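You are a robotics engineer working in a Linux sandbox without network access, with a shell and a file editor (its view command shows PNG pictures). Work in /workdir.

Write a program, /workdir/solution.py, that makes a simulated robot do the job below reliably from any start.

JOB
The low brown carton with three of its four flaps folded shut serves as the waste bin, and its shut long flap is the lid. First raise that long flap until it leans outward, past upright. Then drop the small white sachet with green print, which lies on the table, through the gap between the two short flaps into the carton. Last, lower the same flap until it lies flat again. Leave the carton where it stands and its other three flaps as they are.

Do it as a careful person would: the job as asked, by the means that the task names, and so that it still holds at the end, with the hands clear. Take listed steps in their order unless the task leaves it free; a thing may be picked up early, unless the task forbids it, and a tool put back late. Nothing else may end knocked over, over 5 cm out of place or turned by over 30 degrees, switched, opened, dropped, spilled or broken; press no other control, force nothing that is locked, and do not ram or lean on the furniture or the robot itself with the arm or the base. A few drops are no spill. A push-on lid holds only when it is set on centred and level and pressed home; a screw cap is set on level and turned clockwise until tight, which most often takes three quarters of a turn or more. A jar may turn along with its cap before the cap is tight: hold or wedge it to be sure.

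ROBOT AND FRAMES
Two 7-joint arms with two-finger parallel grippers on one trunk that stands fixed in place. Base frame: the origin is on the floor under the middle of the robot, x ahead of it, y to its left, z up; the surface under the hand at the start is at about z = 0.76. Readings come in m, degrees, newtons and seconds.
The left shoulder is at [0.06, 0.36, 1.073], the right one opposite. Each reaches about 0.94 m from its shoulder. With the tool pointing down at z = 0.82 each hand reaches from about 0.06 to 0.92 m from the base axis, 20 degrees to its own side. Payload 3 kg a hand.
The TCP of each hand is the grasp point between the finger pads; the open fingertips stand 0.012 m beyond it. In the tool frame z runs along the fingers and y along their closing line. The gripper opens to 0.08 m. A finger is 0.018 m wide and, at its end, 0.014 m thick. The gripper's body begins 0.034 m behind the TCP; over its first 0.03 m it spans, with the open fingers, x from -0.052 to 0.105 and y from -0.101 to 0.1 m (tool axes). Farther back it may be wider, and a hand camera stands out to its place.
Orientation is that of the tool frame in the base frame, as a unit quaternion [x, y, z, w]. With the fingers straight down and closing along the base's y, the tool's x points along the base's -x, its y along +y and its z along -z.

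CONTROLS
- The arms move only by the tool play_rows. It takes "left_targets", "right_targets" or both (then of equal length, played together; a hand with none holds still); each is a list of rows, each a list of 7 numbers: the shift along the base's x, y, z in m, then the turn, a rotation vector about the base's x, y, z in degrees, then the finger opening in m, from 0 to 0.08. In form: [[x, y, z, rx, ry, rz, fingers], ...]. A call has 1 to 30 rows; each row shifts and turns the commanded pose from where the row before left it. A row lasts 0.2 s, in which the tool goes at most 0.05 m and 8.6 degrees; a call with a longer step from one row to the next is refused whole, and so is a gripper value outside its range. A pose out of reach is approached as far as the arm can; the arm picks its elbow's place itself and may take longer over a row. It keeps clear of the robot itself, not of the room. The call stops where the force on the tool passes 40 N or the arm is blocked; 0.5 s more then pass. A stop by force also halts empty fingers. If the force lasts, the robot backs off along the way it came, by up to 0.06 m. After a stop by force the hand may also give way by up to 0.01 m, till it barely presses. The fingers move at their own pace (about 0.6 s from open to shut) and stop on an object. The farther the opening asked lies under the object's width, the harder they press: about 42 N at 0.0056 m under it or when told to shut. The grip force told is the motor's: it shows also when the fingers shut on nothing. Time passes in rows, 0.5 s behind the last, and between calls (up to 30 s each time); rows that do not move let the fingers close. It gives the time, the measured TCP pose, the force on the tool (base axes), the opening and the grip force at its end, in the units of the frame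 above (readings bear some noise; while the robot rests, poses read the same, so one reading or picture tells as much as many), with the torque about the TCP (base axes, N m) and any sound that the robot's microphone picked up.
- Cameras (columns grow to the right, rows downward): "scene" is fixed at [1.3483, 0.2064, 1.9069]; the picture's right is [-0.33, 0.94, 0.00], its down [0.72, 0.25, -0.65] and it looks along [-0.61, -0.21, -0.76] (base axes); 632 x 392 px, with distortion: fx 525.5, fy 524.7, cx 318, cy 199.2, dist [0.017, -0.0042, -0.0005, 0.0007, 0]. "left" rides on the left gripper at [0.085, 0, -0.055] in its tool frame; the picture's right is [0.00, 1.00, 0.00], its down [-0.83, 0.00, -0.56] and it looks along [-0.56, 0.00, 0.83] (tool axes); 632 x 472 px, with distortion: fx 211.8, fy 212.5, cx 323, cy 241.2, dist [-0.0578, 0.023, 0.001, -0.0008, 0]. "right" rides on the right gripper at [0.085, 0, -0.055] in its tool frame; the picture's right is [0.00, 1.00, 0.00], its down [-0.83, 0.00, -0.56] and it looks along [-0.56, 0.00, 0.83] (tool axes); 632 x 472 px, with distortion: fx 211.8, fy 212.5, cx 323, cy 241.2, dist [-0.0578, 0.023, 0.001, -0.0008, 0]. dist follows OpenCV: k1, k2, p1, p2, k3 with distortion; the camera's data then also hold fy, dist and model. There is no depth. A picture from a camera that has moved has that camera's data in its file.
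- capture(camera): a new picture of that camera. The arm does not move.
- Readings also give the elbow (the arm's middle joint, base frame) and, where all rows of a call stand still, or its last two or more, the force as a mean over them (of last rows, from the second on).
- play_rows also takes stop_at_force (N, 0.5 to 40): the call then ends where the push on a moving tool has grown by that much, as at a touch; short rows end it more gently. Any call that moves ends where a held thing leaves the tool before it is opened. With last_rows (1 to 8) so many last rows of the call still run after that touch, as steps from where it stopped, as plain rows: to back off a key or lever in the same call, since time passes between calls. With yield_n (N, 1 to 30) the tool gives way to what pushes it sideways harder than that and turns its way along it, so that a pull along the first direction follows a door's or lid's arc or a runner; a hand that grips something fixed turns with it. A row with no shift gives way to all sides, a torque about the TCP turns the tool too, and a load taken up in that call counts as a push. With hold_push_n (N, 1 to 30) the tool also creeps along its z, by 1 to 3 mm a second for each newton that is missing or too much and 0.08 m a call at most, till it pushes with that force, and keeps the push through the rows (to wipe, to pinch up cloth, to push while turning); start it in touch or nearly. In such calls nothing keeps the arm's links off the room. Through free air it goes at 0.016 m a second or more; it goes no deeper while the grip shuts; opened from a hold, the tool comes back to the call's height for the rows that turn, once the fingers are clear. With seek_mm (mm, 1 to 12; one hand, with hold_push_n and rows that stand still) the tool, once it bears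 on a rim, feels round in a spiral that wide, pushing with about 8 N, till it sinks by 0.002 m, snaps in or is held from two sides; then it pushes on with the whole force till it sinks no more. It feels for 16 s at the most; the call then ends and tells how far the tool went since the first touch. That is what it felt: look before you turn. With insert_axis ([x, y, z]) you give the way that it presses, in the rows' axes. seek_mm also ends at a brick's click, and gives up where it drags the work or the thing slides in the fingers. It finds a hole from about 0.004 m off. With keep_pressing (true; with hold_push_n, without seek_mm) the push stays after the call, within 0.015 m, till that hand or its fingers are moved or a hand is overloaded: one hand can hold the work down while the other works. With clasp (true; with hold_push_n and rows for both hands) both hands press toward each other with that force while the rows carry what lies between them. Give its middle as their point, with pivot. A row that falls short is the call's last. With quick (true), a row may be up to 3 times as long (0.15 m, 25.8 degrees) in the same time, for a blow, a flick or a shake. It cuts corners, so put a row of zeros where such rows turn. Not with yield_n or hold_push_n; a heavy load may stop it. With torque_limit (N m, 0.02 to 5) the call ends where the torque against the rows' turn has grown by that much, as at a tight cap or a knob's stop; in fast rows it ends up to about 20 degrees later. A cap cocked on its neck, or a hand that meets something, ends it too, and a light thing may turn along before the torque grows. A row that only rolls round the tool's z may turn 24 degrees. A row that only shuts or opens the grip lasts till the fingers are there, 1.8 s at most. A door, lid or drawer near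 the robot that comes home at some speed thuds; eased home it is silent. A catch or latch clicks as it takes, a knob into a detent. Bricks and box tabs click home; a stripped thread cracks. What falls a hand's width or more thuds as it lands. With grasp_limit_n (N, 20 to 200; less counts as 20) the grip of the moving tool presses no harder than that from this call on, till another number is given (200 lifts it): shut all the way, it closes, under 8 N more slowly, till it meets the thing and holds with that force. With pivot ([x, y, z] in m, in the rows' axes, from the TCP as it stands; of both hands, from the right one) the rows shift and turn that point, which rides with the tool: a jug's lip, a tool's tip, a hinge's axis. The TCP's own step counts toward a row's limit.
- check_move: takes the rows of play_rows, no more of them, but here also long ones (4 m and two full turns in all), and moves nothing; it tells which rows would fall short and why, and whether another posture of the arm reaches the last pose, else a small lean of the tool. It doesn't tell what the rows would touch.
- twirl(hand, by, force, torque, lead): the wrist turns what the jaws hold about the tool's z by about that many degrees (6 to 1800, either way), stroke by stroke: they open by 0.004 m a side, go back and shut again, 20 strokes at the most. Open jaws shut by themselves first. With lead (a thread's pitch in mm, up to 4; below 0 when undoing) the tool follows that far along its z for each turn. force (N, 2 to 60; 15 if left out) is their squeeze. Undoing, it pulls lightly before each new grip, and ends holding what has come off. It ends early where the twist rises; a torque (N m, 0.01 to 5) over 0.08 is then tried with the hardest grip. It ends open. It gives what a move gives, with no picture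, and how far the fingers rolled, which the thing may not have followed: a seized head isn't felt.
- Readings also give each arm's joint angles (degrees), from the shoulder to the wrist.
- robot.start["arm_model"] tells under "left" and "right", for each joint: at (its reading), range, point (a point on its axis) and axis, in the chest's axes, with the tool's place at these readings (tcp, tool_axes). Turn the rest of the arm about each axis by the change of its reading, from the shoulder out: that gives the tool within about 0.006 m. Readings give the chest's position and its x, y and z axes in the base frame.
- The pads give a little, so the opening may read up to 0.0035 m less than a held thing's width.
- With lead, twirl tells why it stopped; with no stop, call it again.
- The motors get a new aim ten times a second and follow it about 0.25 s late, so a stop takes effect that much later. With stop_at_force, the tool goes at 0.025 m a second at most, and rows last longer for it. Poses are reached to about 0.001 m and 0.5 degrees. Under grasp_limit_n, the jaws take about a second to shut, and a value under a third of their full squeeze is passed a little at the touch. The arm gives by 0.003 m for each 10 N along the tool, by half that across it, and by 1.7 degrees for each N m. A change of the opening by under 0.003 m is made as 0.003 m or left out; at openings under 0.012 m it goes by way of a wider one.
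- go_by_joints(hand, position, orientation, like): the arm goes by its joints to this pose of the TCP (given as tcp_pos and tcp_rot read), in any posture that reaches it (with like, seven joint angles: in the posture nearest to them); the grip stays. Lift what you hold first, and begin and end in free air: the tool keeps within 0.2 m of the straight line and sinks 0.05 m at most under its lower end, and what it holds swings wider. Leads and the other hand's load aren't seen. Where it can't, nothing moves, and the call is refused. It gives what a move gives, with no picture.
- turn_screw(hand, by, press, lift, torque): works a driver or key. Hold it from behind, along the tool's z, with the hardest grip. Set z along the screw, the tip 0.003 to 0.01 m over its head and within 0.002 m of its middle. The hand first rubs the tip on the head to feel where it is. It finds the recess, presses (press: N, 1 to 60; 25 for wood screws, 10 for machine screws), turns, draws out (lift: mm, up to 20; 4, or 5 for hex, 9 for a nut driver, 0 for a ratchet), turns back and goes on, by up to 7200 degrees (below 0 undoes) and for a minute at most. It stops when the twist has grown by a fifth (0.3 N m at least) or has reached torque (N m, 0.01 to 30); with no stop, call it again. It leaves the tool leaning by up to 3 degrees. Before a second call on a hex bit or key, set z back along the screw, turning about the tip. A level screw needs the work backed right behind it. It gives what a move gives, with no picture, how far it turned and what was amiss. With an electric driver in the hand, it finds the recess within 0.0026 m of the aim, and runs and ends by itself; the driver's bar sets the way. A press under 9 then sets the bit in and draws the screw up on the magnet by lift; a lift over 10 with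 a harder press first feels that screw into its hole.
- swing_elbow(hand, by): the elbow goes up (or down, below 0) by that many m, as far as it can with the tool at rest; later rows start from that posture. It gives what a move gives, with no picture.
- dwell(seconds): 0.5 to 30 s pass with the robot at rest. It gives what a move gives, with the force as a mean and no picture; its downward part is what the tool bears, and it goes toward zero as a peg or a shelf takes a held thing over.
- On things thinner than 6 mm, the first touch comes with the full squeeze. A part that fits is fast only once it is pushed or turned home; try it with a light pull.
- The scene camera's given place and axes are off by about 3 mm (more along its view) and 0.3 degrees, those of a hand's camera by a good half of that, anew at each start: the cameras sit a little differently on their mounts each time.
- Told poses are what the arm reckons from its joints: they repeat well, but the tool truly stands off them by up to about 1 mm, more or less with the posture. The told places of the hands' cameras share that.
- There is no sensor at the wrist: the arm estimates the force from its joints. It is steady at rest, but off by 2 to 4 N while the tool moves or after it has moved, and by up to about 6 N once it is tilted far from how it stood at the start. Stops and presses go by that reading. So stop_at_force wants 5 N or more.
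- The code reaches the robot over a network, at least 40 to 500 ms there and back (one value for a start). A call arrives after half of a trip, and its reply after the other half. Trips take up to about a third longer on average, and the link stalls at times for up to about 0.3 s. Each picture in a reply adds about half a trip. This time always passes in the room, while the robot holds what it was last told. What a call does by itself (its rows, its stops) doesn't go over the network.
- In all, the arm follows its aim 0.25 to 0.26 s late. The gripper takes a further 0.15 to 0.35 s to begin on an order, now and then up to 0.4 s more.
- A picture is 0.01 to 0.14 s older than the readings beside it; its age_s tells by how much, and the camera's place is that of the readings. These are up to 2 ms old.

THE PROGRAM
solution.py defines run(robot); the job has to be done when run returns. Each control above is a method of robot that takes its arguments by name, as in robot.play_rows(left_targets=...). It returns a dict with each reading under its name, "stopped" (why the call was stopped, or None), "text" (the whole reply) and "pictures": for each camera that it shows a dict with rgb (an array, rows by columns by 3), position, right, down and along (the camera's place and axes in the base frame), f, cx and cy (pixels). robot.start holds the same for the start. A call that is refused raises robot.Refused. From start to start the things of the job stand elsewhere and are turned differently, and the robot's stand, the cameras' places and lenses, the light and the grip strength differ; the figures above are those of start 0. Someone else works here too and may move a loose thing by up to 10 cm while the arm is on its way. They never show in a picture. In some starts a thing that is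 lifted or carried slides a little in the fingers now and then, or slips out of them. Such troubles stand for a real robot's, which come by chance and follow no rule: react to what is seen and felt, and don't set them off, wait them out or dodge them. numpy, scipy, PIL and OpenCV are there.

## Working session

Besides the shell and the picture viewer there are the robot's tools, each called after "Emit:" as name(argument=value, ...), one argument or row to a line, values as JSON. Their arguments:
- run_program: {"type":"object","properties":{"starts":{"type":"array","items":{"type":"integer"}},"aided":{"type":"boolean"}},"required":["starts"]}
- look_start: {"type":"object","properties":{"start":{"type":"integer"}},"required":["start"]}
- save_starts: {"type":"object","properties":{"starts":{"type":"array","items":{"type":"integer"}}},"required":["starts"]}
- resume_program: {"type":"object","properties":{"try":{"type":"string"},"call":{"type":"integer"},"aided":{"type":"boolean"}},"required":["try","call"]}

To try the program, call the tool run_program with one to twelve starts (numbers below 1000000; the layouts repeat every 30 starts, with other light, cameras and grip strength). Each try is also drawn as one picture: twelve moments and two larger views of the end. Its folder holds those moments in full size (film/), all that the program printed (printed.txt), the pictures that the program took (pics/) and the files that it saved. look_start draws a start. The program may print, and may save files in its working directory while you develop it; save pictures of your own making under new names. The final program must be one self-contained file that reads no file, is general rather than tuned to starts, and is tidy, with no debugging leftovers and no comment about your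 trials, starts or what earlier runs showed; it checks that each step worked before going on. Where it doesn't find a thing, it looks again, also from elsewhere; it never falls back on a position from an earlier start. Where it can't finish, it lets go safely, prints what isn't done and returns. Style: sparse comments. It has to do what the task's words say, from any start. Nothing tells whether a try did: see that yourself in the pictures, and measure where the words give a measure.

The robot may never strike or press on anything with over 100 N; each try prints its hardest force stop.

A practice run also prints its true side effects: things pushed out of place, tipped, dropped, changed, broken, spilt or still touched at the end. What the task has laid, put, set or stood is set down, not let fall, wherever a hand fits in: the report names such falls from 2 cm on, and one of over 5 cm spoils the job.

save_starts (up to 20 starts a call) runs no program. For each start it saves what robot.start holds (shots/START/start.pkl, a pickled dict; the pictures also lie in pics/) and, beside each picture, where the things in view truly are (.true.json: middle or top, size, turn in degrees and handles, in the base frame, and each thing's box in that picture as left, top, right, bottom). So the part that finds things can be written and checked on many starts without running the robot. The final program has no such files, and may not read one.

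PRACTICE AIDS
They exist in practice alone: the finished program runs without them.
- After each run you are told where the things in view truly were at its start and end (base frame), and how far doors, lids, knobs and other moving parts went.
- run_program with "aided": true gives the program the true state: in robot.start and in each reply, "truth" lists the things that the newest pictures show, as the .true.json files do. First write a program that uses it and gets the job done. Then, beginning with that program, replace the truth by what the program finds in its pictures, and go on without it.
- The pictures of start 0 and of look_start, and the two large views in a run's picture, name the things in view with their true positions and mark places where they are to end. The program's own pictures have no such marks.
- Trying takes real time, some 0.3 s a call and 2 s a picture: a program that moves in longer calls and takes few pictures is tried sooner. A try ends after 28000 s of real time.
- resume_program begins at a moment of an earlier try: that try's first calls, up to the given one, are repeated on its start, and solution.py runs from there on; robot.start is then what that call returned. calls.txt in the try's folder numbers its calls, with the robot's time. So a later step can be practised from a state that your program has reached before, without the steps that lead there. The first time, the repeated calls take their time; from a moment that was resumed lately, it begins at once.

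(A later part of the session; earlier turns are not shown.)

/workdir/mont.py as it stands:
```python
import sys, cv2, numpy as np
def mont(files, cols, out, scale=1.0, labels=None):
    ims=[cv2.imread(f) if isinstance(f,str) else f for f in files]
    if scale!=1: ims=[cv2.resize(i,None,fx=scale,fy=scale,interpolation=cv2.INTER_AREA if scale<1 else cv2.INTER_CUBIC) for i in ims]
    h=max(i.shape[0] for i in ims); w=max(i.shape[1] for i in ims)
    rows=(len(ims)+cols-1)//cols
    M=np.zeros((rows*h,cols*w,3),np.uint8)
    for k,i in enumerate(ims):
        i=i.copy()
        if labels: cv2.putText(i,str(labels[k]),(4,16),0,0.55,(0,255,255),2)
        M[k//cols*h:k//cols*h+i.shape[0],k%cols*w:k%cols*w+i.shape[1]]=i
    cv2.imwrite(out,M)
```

View /workdir/v/a.png

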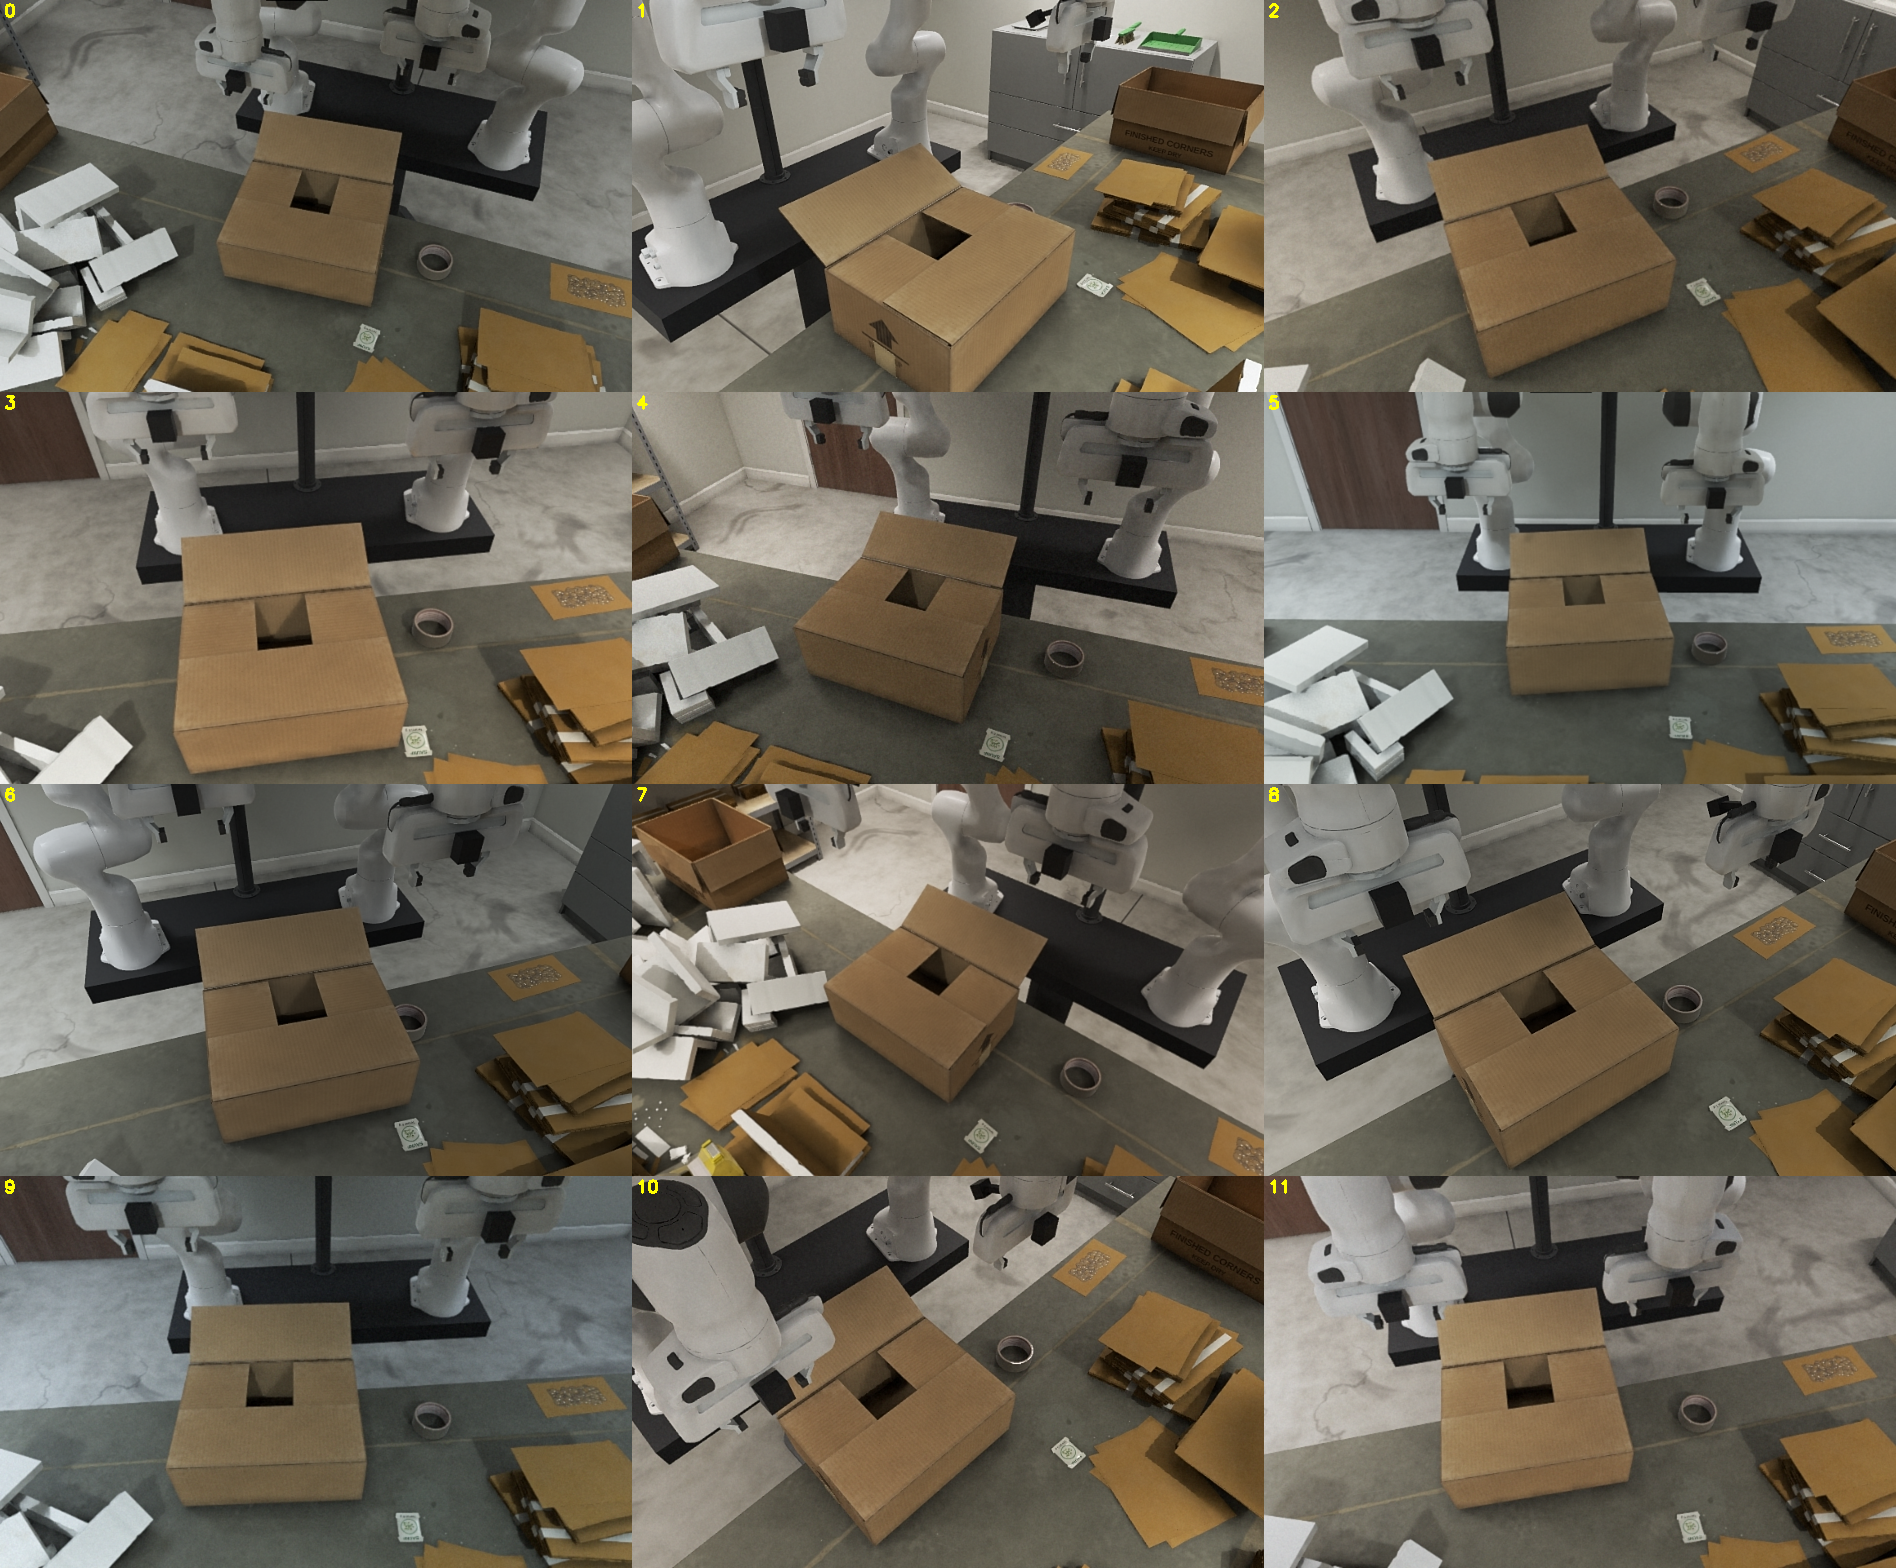

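View /workdir/v/b.png

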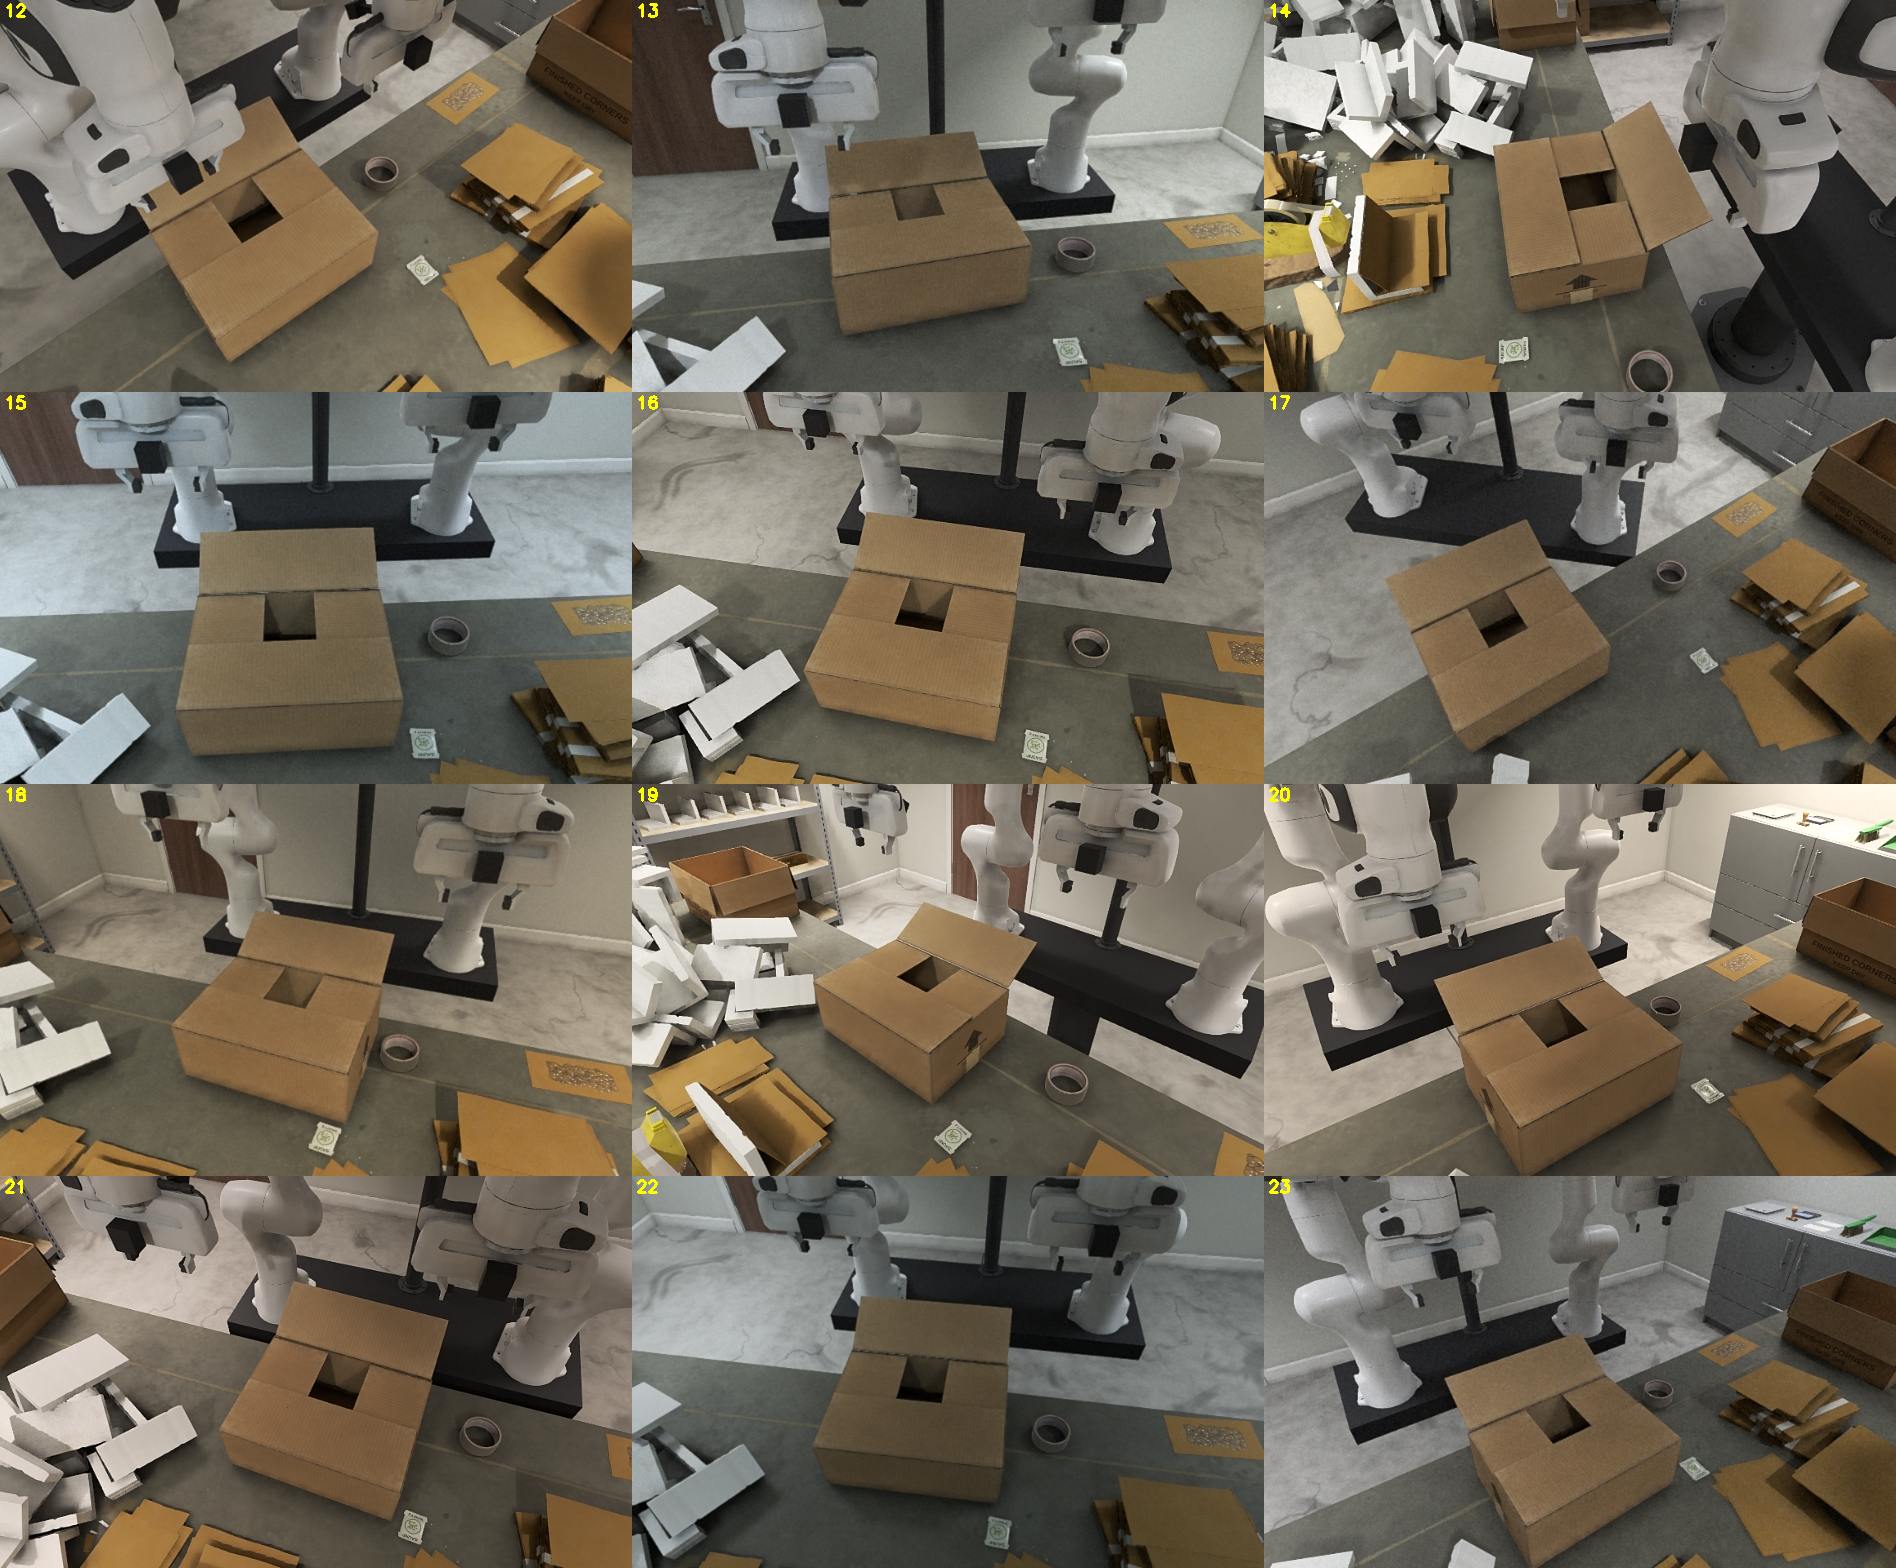

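Emit:
look_start(
  start=17,
)

```text
clock: 0.0
left_tcp_pos: [0.3999, 0.4299, 1.2593]
left_tcp_rot: [0.0, 1.0, 0.0, 0.0]
left_contact_force: [0.0, 0.0, 0.0]
left_moment: [0.0, 0.0, 0.0]
left_opening: 0.0799
left_grip_force: 0.1
left_joint angles: [-3.7, -37.0, -5.3, 125.5, -3.2, 91.4, -8.0]
left_elbow: [-0.0649, 0.36, 1.3751]
right_tcp_pos: [0.4043, 0.07, 1.2709]
right_tcp_rot: [-0.001, 1.0, 0.0, 0.0]
right_contact_force: [0.0, 0.0, 0.0]
right_moment: [0.0, 0.0, 0.0]
right_opening: 0.0799
right_grip_force: 0.0
right_joint angles: [46.2, -0.4, 5.1, 89.6, 0.0, 90.9, 51.2]
right_elbow: [0.1099, -0.2969, 1.3901]
chest position: [0.0, 0.0, 1.0728]
chest axes: [[1.0, 0.0004, 0.0], [-0.0004, 1.0, 0.0], [0.0, 0.0, 1.0]]
pictures: runs/003_start17/pics/000_scene.png, runs/003_start17/pics/000_right.png, runs/003_start17/pics/000_left.png
```

```bash
cd /workdir; python3 -c "
from mont import *
import cv2
def cr(i,x0,y0,x1,y1,c='scene'):
    im=cv2.imread(f'shots/{i}/pics/000_{c}.png')[y0:y1,x0:x1]
    return cv2.resize(im,None,fx=3,fy=3,interpolation=cv2.INTER_CUBIC)
mont([cr(14,400,40,620,260),cr(13,60,0,280,220),cr(10,0,80,220,300),cr(12,40,20,260,240)],2,'v/a.png')
"
```

```text
(no output)
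```

View /workdir/v/a.png

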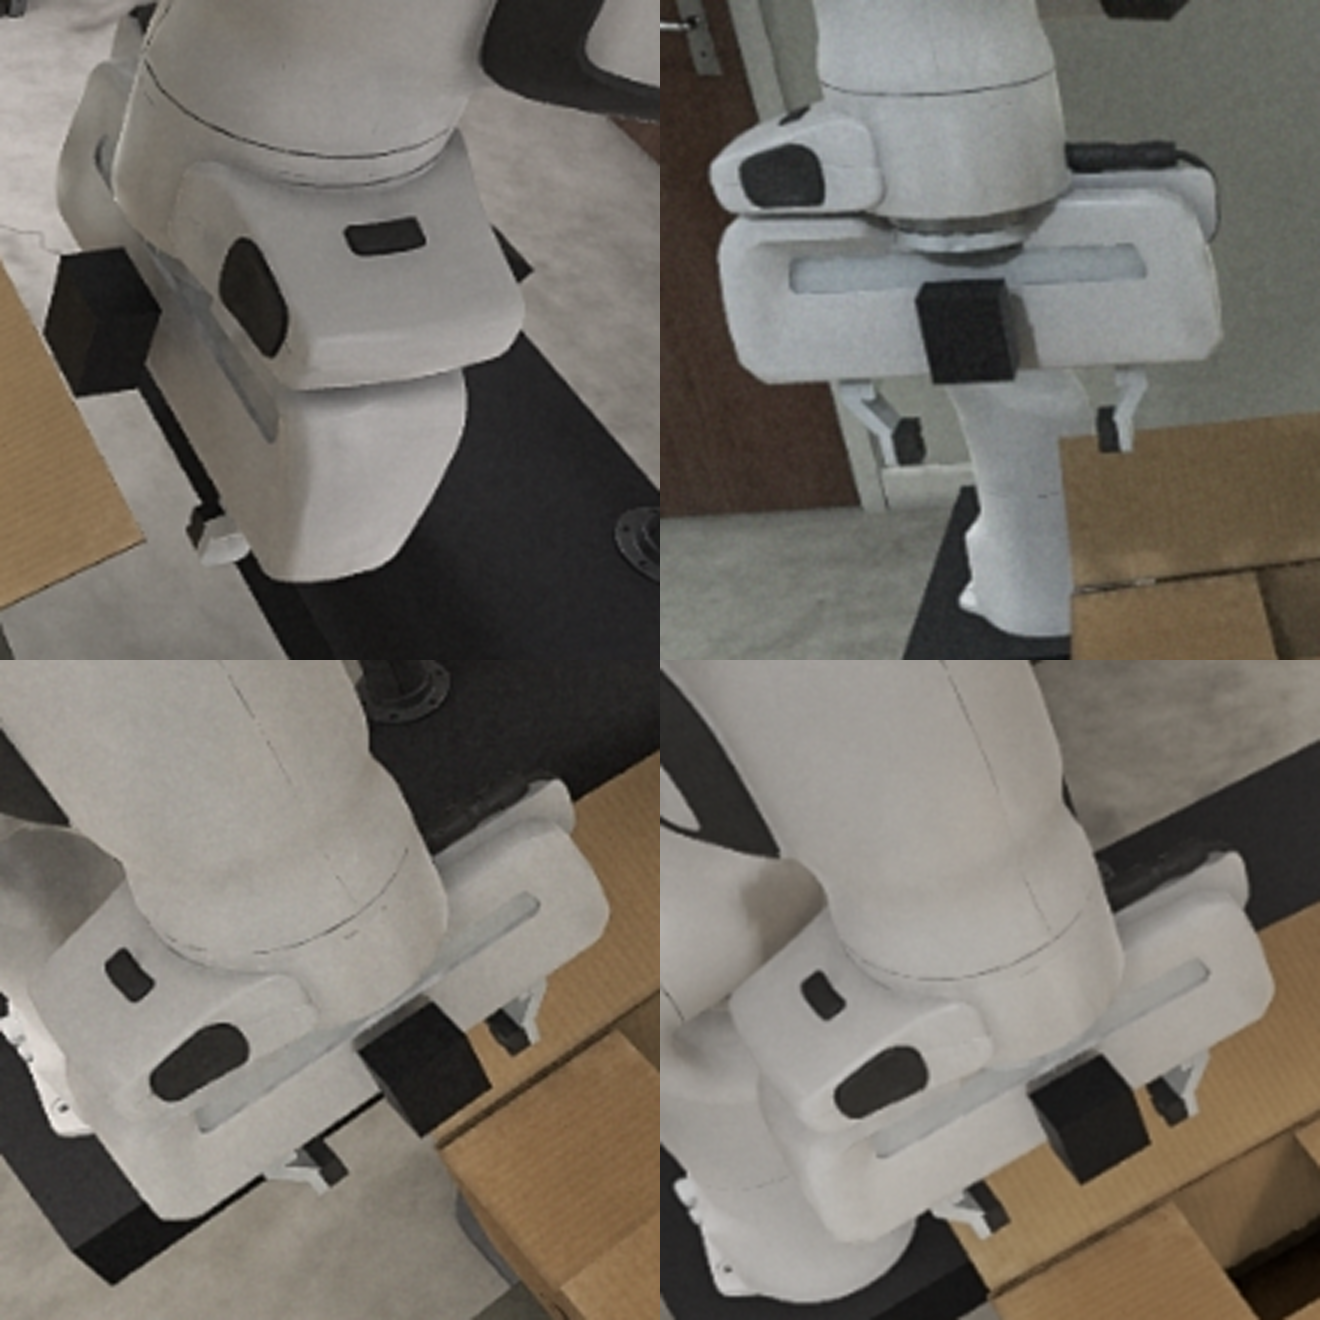

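```bash
mkdir -p /workdir/dev && cd /workdir/dev && cat > lib0.py <<'E'
import numpy as np, cv2, pickle
from scipy.spatial.transform import Rotation as Rot
np.set_printoptions(precision=4, suppress=True, linewidth=200)
DOWN = Rot.from_quat([0,1,0,0])
def rz(d): return Rot.from_euler('z', d, degrees=True)
def ry(d): return Rot.from_euler('y', d, degrees=True)
def rx(d): return Rot.from_euler('x', d, degrees=True)

class Bot:
    def __init__(s, robot):
        s.r = robot; s.last = robot.start
        s.grip = {'left': 0.08, 'right': 0.08}
    def pose(s, h):
        return np.array(s.last[h+'_tcp_pos']), Rot.from_quat(s.last[h+'_tcp_rot'])
    def rows(s, h, way, step=0.04, turn=8.0, grip=None):
        p, R = s.pose(h)
        if grip is not None: s.grip[h] = grip
        out = []
        for q, Q in way:
            q = np.array(q, float)
            rv = (Q*R.inv()).as_rotvec(degrees=True)
            n = max(1, int(np.ceil(max(np.linalg.norm(q-p)/step, np.linalg.norm(rv)/turn))))
            out += [[*((q-p)/n).tolist(), *(rv/n).tolist(), s.grip[h]]]*n
            p, R = q, Q
        return out
    def go(s, h, way, step=0.04, turn=8.0, grip=None, **kw):
        rows = s.rows(h, way, step, turn, grip)
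        for i in range(0, len(rows), 30):
            s.last = s.r.play_rows(**{h+'_targets': rows[i:i+30]}, **kw)
            if s.last['stopped']: break
        p, R = s.pose(h)
        print(h, 't', s.last['clock'], 'pos', p, 'err', np.round(1000*(p-way[-1][0]),1), round(np.degrees((R*way[-1][1].inv()).magnitude()),1), 'F', s.last[h+'_contact_force'], 'open', s.last[h+'_opening'], 'stop', s.last['stopped'], list(s.last.get('pictures',{})), 'J', s.last[h+'_joint angles'])
        return s.last
    def cap(s, c):
        return s.r.capture(camera=c)
def thing(rep, name):
    for t in rep.get('truth', []):
        if t['name'] == name: return t
E
cat > e1.py <<'E'
def run(robot):
    b = Bot(robot)
    print(type(robot.start['truth']))
    c = thing(robot.start, 'small stock carton')
    yaw = c['yaw']+90
    C = np.array([*c['centre'][:2], 0]); Y = rz(yaw)
    W = lambda u,v,z: C+Y.apply([u,v,z])
    def show():
        r = b.cap('scene')
        print('   lid', thing(r,'small stock carton back flap')['now'], thing(r,'small stock carton')['centre'], thing(r,'small stock carton')['yaw'])
    ori = lambda a: Y*ry(-a)*rz(90)*DOWN
    # lower finger pad face position given -> tcp
    def tcp(u,z,a,op=0.08):
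        t=np.radians(a)
        return W(u+op/2*np.cos(t),0,z+op/2*np.sin(t))
    b.go('left',[(np.array([0.45,0.35,1.25]),DOWN)])
    print(b.last['text'])
    b.go('right',[(tcp(-0.04,1.05,40),ori(40))])
    b.go('left',[(W(-0.02,0.33,1.05),Y*rz(-90)*DOWN)])
    b.cap('left'); b.cap('right'); show()
    b.go('right',[(tcp(-0.025,0.895,40),ori(40))],step=0.02)
    b.cap('left'); b.cap('right'); show()
    b.go('right',[(tcp(0.003,0.893,40),ori(40))],step=0.01)
    b.cap('left'); b.cap('right'); show()
    H=np.array([0.1367,0.912])
    def arc(th,r=0.12):
        t=np.radians(th); return H+r*np.array([np.sin(t),np.cos(t)])
    b.go('right',[(tcp(*arc(-85,0.128),40),ori(40)),(tcp(*arc(-75,0.125),40),ori(40)),(tcp(*arc(-60),40),ori(40))],step=0.01)
    b.cap('left'); show()
    b.go('right',[(tcp(*arc(-50),40),ori(40)),(tcp(*arc(-40),35),ori(35))],step=0.01)
    b.cap('left'); show()
    # give the lid room to sink back
    b.go('right',[(tcp(*arc(-55),35),ori(35))],step=0.01)
    robot.dwell(seconds=3)
    b.cap('left'); show()
    b.go('right',[(tcp(*arc(th),a),ori(a)) for th,a in [(-40,35),(-30,30),(-20,25),(-10,20),(0,15),(10,10),(20,5)]],step=0.01)
    b.cap('left'); b.cap('right'); show()
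    robot.dwell(seconds=3); show()
    p,R=b.pose('right')
    b.go('right',[(p+[0,0,0.08],R)],step=0.01)
    show()
    robot.dwell(seconds=20); show(); b.cap('left')
E
cat lib0.py e1.py > ../solution.py
```

```text
(no output)
```

Emit:
run_program(
  starts=[0],
  aided=true,
)

```text
start 0: the program ran to its end; ended at 56 s after 35 calls; force stops 0; side effects: none; picture: runs/004_start0/film.png
truly, at the start (base frame, m): small stock carton back flap middle [0.669, -0.065, 0.912], turned to -90.0 degrees (shut -90.0, open 60.0); fennel sachet middle [0.801, 0.142, 0.763]; small stock carton middle [0.6, -0.072, 0.833], turned -84.0 degrees; small stock carton right flap middle [0.612, -0.19, 0.907], turned to -90.0 degrees (shut -90.0, open 60.0); small stock carton front flap middle [0.405, -0.092, 0.946], turned to 60.0 degrees (shut -90.0, open 60.0); small stock carton left flap middle [0.588, 0.046, 0.907], turned to -90.0 degrees (shut -90.0, open 60.0)
truly, at the end (base frame, m): small stock carton back flap middle [0.76, -0.056, 0.976], turned to 20.8 degrees (shut -90.0, open 60.0); fennel sachet middle [0.801, 0.142, 0.763]; small stock carton middle [0.6, -0.072, 0.833], turned -84.0 degrees; small stock carton left flap middle [0.588, 0.046, 0.907], turned to -90.0 degrees (shut -90.0, open 60.0); thin parcel tape roll middle [0.55, 0.25, 0.778], turned -90.0 degrees; small stock carton right flap middle [0.612, -0.19, 0.907], turned to -90.0 degrees (shut -90.0, open 60.0); small kraft card middle [1.064, -0.131, 0.838], turned -88.0 degrees; small kraft card middle [1.022, -0.132, 0.791], turned -88.0 degrees; foam corner with cards middle [1.041, -0.131, 0.829], turned 92.0 degrees; small kraft card middle [0.754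, 0.478, 0.852], turned -90.0 degrees; medium kraft card middle [1.027, -0.172, 0.769], turned -89.0 degrees; medium kraft card middle [1.057, -0.146, 0.768], turned -90.0 degrees; medium kraft card middle [0.773, 0.494, 0.85], turned -81.0 degrees; medium kraft card middle [1.057, -0.146, 0.767], turned -90.0 degrees; medium kraft card middle [1.057, -0.146, 0.766], turned -90.0 degrees; small stock carton front flap middle [0.405, -0.092, 0.946], turned to 60.0 degrees (shut -90.0, open 60.0)
truly, parts that move: small stock carton back flap turns from -90 (shut) to 60 (open) degrees: -90 at the start, -90 to 20.8 on the way, 20.8 at the end; small stock carton right flap turns from -90 (shut) to 60 (open) degrees: -90 at the start, -90 to -90 on the way, -90 at the end; small stock carton front flap turns from -90 (shut) to 60 (open) degrees: 60 at the start, 60 to 60 on the way, 60 at the end; small stock carton left flap turns from -90 (shut) to 60 (open) degrees: -90 at the start, -90 to -90 on the way, -90 at the end
4, -1.6, -2.4]
left_moment: [0.03, -0.12, 0.19]
left_opening: 0.0801
left_grip_force: 0.1
left_joint angles: [9.1, -29.9, -5.7, 121.8, -2.6, 88.0, 4.2]
left_elbow: [-0.0241, 0.3821, 1.3882]
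right_tcp_pos: [0.5578, -0.2239, 1.197]
right_tcp_rot: [0.0, 1.0, 0.0, 0.0]
right_contact_force: [-0.1, -0.1, -0.2]
right_moment: [-0.08, -0.01, 0.13]
right_opening: 0.0801
right_grip_force: 0.2
right_joint angles: [9.6, -8.5, 5.3, 109.6, 0.8, 78.8, 14.7]
right_elbow: [0.0932, -0.3469, 1.398]
left joints allow a turn about the tool's z of: [280.0, -190.0]
chest position: [0.0001, 0.0, 1.0729]
chest axes: [[1.0, 0.0001, -0.0001], [-0.0001, 1.0, 0.0001], [0.0001, -0.0001, 1.0]]
right t 5.0 pos [ 0.5897 -0.0727  1.0762] err [-1.   0.3  0.5] 0.2 F [-0.6, 0.9, 0.2] open 0.0801 stop None [] J [14.9, -1.6, 12.1, 131.3, -48.5, 17.9, -26.3]
left t 7.9 pos [0.5456 0.2541 1.0498] err [-0.  -0.  -0.2] 0.4 F [1.0, -1.2, -0.4] open 0.0801 stop None [] J [24.7, -7.2, -12.1, 130.0, -1.9, 57.4, -70.3]
   lid -90.0 [0.6, -0.072, 0.833] -84.0
right t 10.7 pos [ 0.6055 -0.0715  0.9209] err [-0.1 -0.1  0.2] 0.3 F [-1.8, -1.2, 0.3] open 0.0801 stop None [] J [17.4, 18.8, 6.6, 123.2, -94.4, 12.9, 16.6]
   lid -90.0 [0.6, -0.072, 0.833] -84.0
right t 12.5 pos [ 0.6334 -0.0681  0.9184] err [-0.1  0.4 -0.3] 0.4 F [-2.2, 0.8, -0.2] open 0.0801 stop None [] J [16.4, 22.4, 6.7, 118.7, -89.3, 12.3, 10.5]
   lid -90.0 [0.6, -0.072, 0.833] -84.0
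right t 15.9 pos [ 0.6631 -0.0651  0.9976] err [ 0.   0.3 -0.1] 0.4 F [-1.5, 0.5, -0.2] open 0.0801 stop None [] J [11.7, 17.1, 12.3, 117.5, -65.0, 15.8, -14.5]
   lid -58.5 [0.6, -0.072, 0.833] -84.0
right t 18.1 pos [ 0.6927 -0.0626  1.0266] err [ 0.9 -0.3 -0.3] 0.2 F [-0.3, 1.4, -0.2] open 0.0801 stop None [] J [5.7, 18.9, 19.8, 111.7, -45.4, 22.1, -35.2]
   lid -39.1 [0.6, -0.072, 0.833] -84.0
right t 20.0 pos [ 0.6696 -0.0649  1.0035] err [-1.2 -0.3 -0.3] 0.1 F [-0.5, 1.7, 2.1] open 0.0801 stop None [] J [7.6, 17.6, 17.5, 116.4, -50.5, 19.2, -28.9]
   lid -39.1 [0.6, -0.072, 0.833] -84.0
right t 29.0 pos [ 0.8103 -0.0494  1.0303] err [-6.1 -0.1  2.1] 1.4 F [0.3, 0.1, 0.1] open 0.0801 stop None [] J [16.6, 64.6, 24.1, 25.9, -24.0, 85.4, -69.0]
   lid 20.8 [0.6, -0.072, 0.833] -84.0
   lid 20.8 [0.6, -0.072, 0.833] -84.0
right t 34.6 pos [ 0.8082 -0.0512  1.0475] err [ -2.1  -1.8 -62.8] 0.3 F [-0.1, 0.5, 0.1] open 0.0801 stop None [] J [17.0, 62.4, 21.1, 27.0, -20.9, 85.8, -69.4]
   lid 20.8 [0.6, -0.072, 0.833] -84.0
   lid 20.8 [0.6, -0.072, 0.833] -84.0
```

View /workdir/runs/004_start0/film.png

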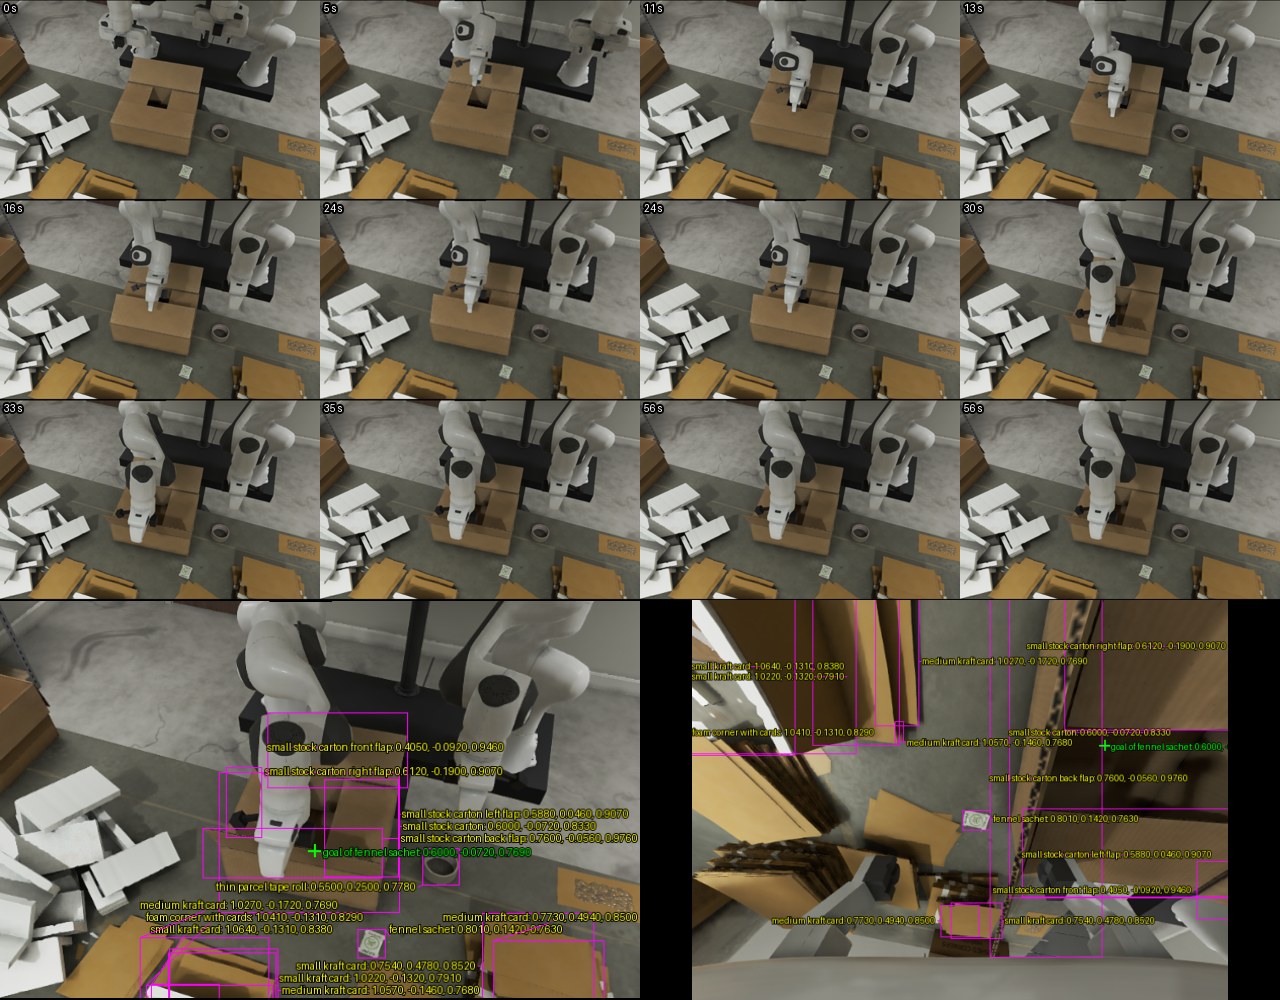

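```bash
cd /workdir; ls runs/004_start0 runs/004_start0/pics | tr '\n' ' '; head -12 runs/004_start0/calls.txt | cut -c1-200; python3 -c "
from mont import *
import glob
f=sorted(glob.glob('runs/004_start0/pics/*left.png')); print(f)
mont(f[1:7],3,'v/a.png',1,[x[-12:] for x in f[1:7]])
"
```

```text
runs/004_start0: calls.txt film film.png pics printed.txt solution.py  runs/004_start0/pics: 000_left.json 000_left.png 000_right.json 000_right.png 000_scene.json 000_scene.png 005_left.json 005_left.png 006_right.json 006_right.png 007_scene.json 007_scene.png 009_left.json 009_left.png 010_right.json 010_right.png 011_scene.json 011_scene.png 013_left.json 013_left.png 014_right.json 014_right.png 015_scene.json 015_scene.png 017_left.json 017_left.png 018_scene.json 018_scene.png 020_left.json 020_left.png 021_scene.json 021_scene.png 025_left.json 025_left.png 026_scene.json 026_scene.png 029_left.json 029_left.png 030_right.json 030_right.png 031_scene.json 031_scene.png 033_scene.json 033_scene.png 035_scene.json 035_scene.png 038_scene.json 038_scene.png 039_left.json 039_left.png 1 1.8 s play_rows
2 5.0 s play_rows
3 7.9 s play_rows
4 8.0 s capture
5 8.2 s capture
6 8.4 s capture
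7 10.7 s play_rows
8 10.8 s capture
9 11.0 s capture
10 11.2 s capture
11 12.5 s play_rows
12 12.6 s capture
['runs/004_start0/pics/000_left.png', 'runs/004_start0/pics/005_left.png', 'runs/004_start0/pics/009_left.png', 'runs/004_start0/pics/013_left.png', 'runs/004_start0/pics/017_left.png', 'runs/004_start0/pics/020_left.png', 'runs/004_start0/pics/025_left.png', 'runs/004_start0/pics/029_left.png', 'runs/004_start0/pics/039_left.png']
```

View /workdir/v/a.png

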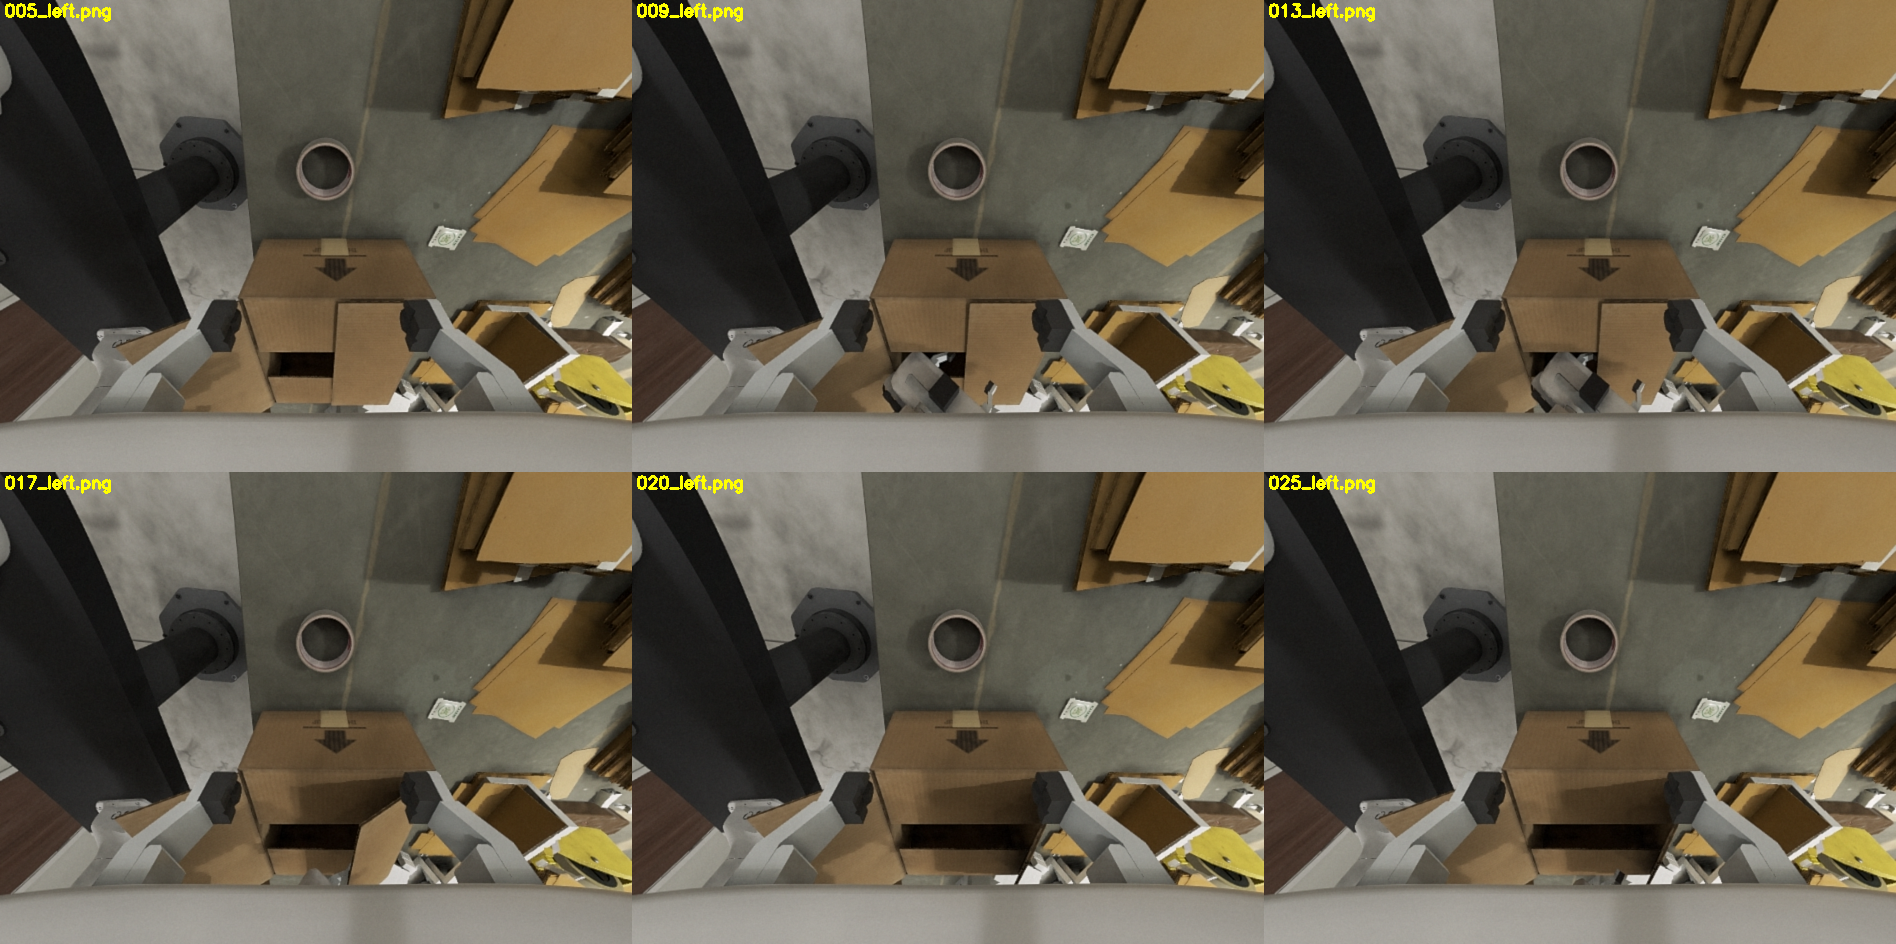

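```bash
cd /workdir/dev && cat > e2.py <<'E'
def run(robot):
    b = Bot(robot)
    c = thing(robot.start, 'small stock carton')
    sa = thing(robot.start, 'fennel sachet')
    yaw = c['yaw']+90
    C = np.array([*c['centre'][:2], 0]); Y = rz(yaw)
    W = lambda u,v,z: C+Y.apply([u,v,z])
    def show(cam='scene'):
        r = b.cap(cam)
        print('   lid', thing(r,'small stock carton back flap')['now'], thing(r,'small stock carton')['centre'], thing(r,'small stock carton')['yaw'], thing(r,'fennel sachet'))
    b.go('left',[(np.array([0.5,0.25,1.25]),rz(-90)*DOWN),(np.array([0.5,0.10,1.24]),rx(-56)*rz(-90)*DOWN)])
    log=[]
    for a in [0,90,180]:
        b.go('right',[(np.array([0.5,-0.12,1.15]),rz(a-45)*DOWN),(np.array([0.5,-0.12,1.15]),rz(a)*DOWN)])
        r=b.cap('left'); log.append(r)
    pickle.dump(log,open('hand.pkl','wb'))
    b.go('right',[(np.array([0.45,-0.35,1.2]),rz(90)*DOWN)])
    b.go('left',[(np.array([0.5,0.25,1.25]),rz(-90)*DOWN)])
    r=robot.check_move(left_targets=[[0.45,0,-0.4,0,0,0,0.08]]); print({k:v for k,v in r.items()})
    r=robot.check_move(left_targets=[[0.1,0,-0.1,0,0,0,0.08],[0.1,0,-0.1,0,0,0,0.08]]); print({k:v for k,v in r.items()})
    S=np.array(sa['centre']); G=rz(175)*DOWN
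    b.go('left',[(np.array([0.65,0.25,1.1]),rz(-140)*DOWN),(S+[0,0,0.2],G)])
    show('left')
    b.go('left',[(S+[0,0,0.06],G)],step=0.02)
    show('left')
    b.go('left',[(S+[0,0,0.015],G)],step=0.01)
    b.go('left',[(S+[0,0,0.004],G)],step=0.002,stop_at_force=6)
    p,R=b.pose('left')
    b.go('left',[(p+[0,0,0.002],G)],step=0.002)
    b.last=robot.play_rows(left_targets=[[0,0,0,0,0,0,0.0]],grasp_limit_n=20); b.grip['left']=0
    print(b.last['left_opening'],b.last['left_grip_force']); show('left')
    b.go('left',[(S+[0,0,0.05],G)],step=0.01); show('left')
    b.go('left',[(S+[-0.02,0.13,0.05],G)],step=0.02); show('left')
    ori = lambda a: Y*ry(-a)*rz(90)*DOWN
    H=np.array([0.1367,0.912])
    def arc(th,r):
        t=np.radians(th); return H+r*np.array([np.sin(t),np.cos(t)])
    def near(u,z,a,v=0):
        t=np.radians(a); return W(u+0.04*np.cos(t)-0.012*np.sin(t),v,z+0.04*np.sin(t)+0.012*np.cos(t)),ori(a)
    def far(u,z,a,v=0):
        t=np.radians(a); return W(u-0.04*np.cos(t)-0.012*np.sin(t),v,z-0.04*np.sin(t)+0.012*np.cos(t)),ori(a)
    b.go('right',[near(-0.04,1.03,40)]); show('right')
    b.go('right',[near(-0.015,0.885,40),near(0.02,0.882,40)],step=0.012); show('right')
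    b.go('right',[near(*arc(th,0.114),40) for th in range(-90,31,10)],step=0.012); show('right')
    b.go('right',[near(*arc(0,0.114),40),near(*arc(-10,0.17),40)],step=0.02); show('right')
    b.go('right',[(np.array([0.45,-0.4,1.2]),rz(90)*DOWN)]); show()
    b.go('left',[(S+[-0.05,0.15,0.33],G),(W(0,0.3,1.1),Y*rz(-135)*DOWN),(W(0,0.0,1.08),Y*rz(-90)*DOWN)]); show('left')
    b.go('left',[(W(0,0.0,0.90),Y*rz(-90)*DOWN)],step=0.02); show('left')
    b.last=robot.play_rows(left_targets=[[0,0,0,0,0,0,0.08]]); b.grip['left']=0.08; print(b.last['text'][-300:])
    show('left')
    b.go('left',[(W(0,-0.07,1.05),Y*rz(-90)*DOWN)],step=0.02); show('left')
    b.go('left',[(W(-0.1,0.35,1.15),Y*rz(-90)*DOWN)]); show('left')
    v=-0.1
    b.go('right',[far(0.12,1.12,25,v),far(0.225,1.075,25,v)]); show('right')
    b.go('right',[far(0.232,1.01,25,v)],step=0.012); show('right')
    b.go('right',[far(*(arc(th,0.114)+0.0025*np.array([np.cos(np.radians(th)),-np.sin(np.radians(th))])),-5+30*(th+90)/130,v) for th in list(range(40,-81,-10))+[-85]],step=0.012); show('right')
    b.go('right',[far(0.0227,0.905,-5,v)],step=0.002,stop_at_force=6); show('right')
    print(b.last['text'])
    p,R=b.pose('right')
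    b.go('right',[(p+[0,0,0.15],R)],step=0.02); show('right')
    robot.dwell(seconds=10); show()
E
cat lib0.py e2.py > ../solution.py
```

```text
(no output)
```

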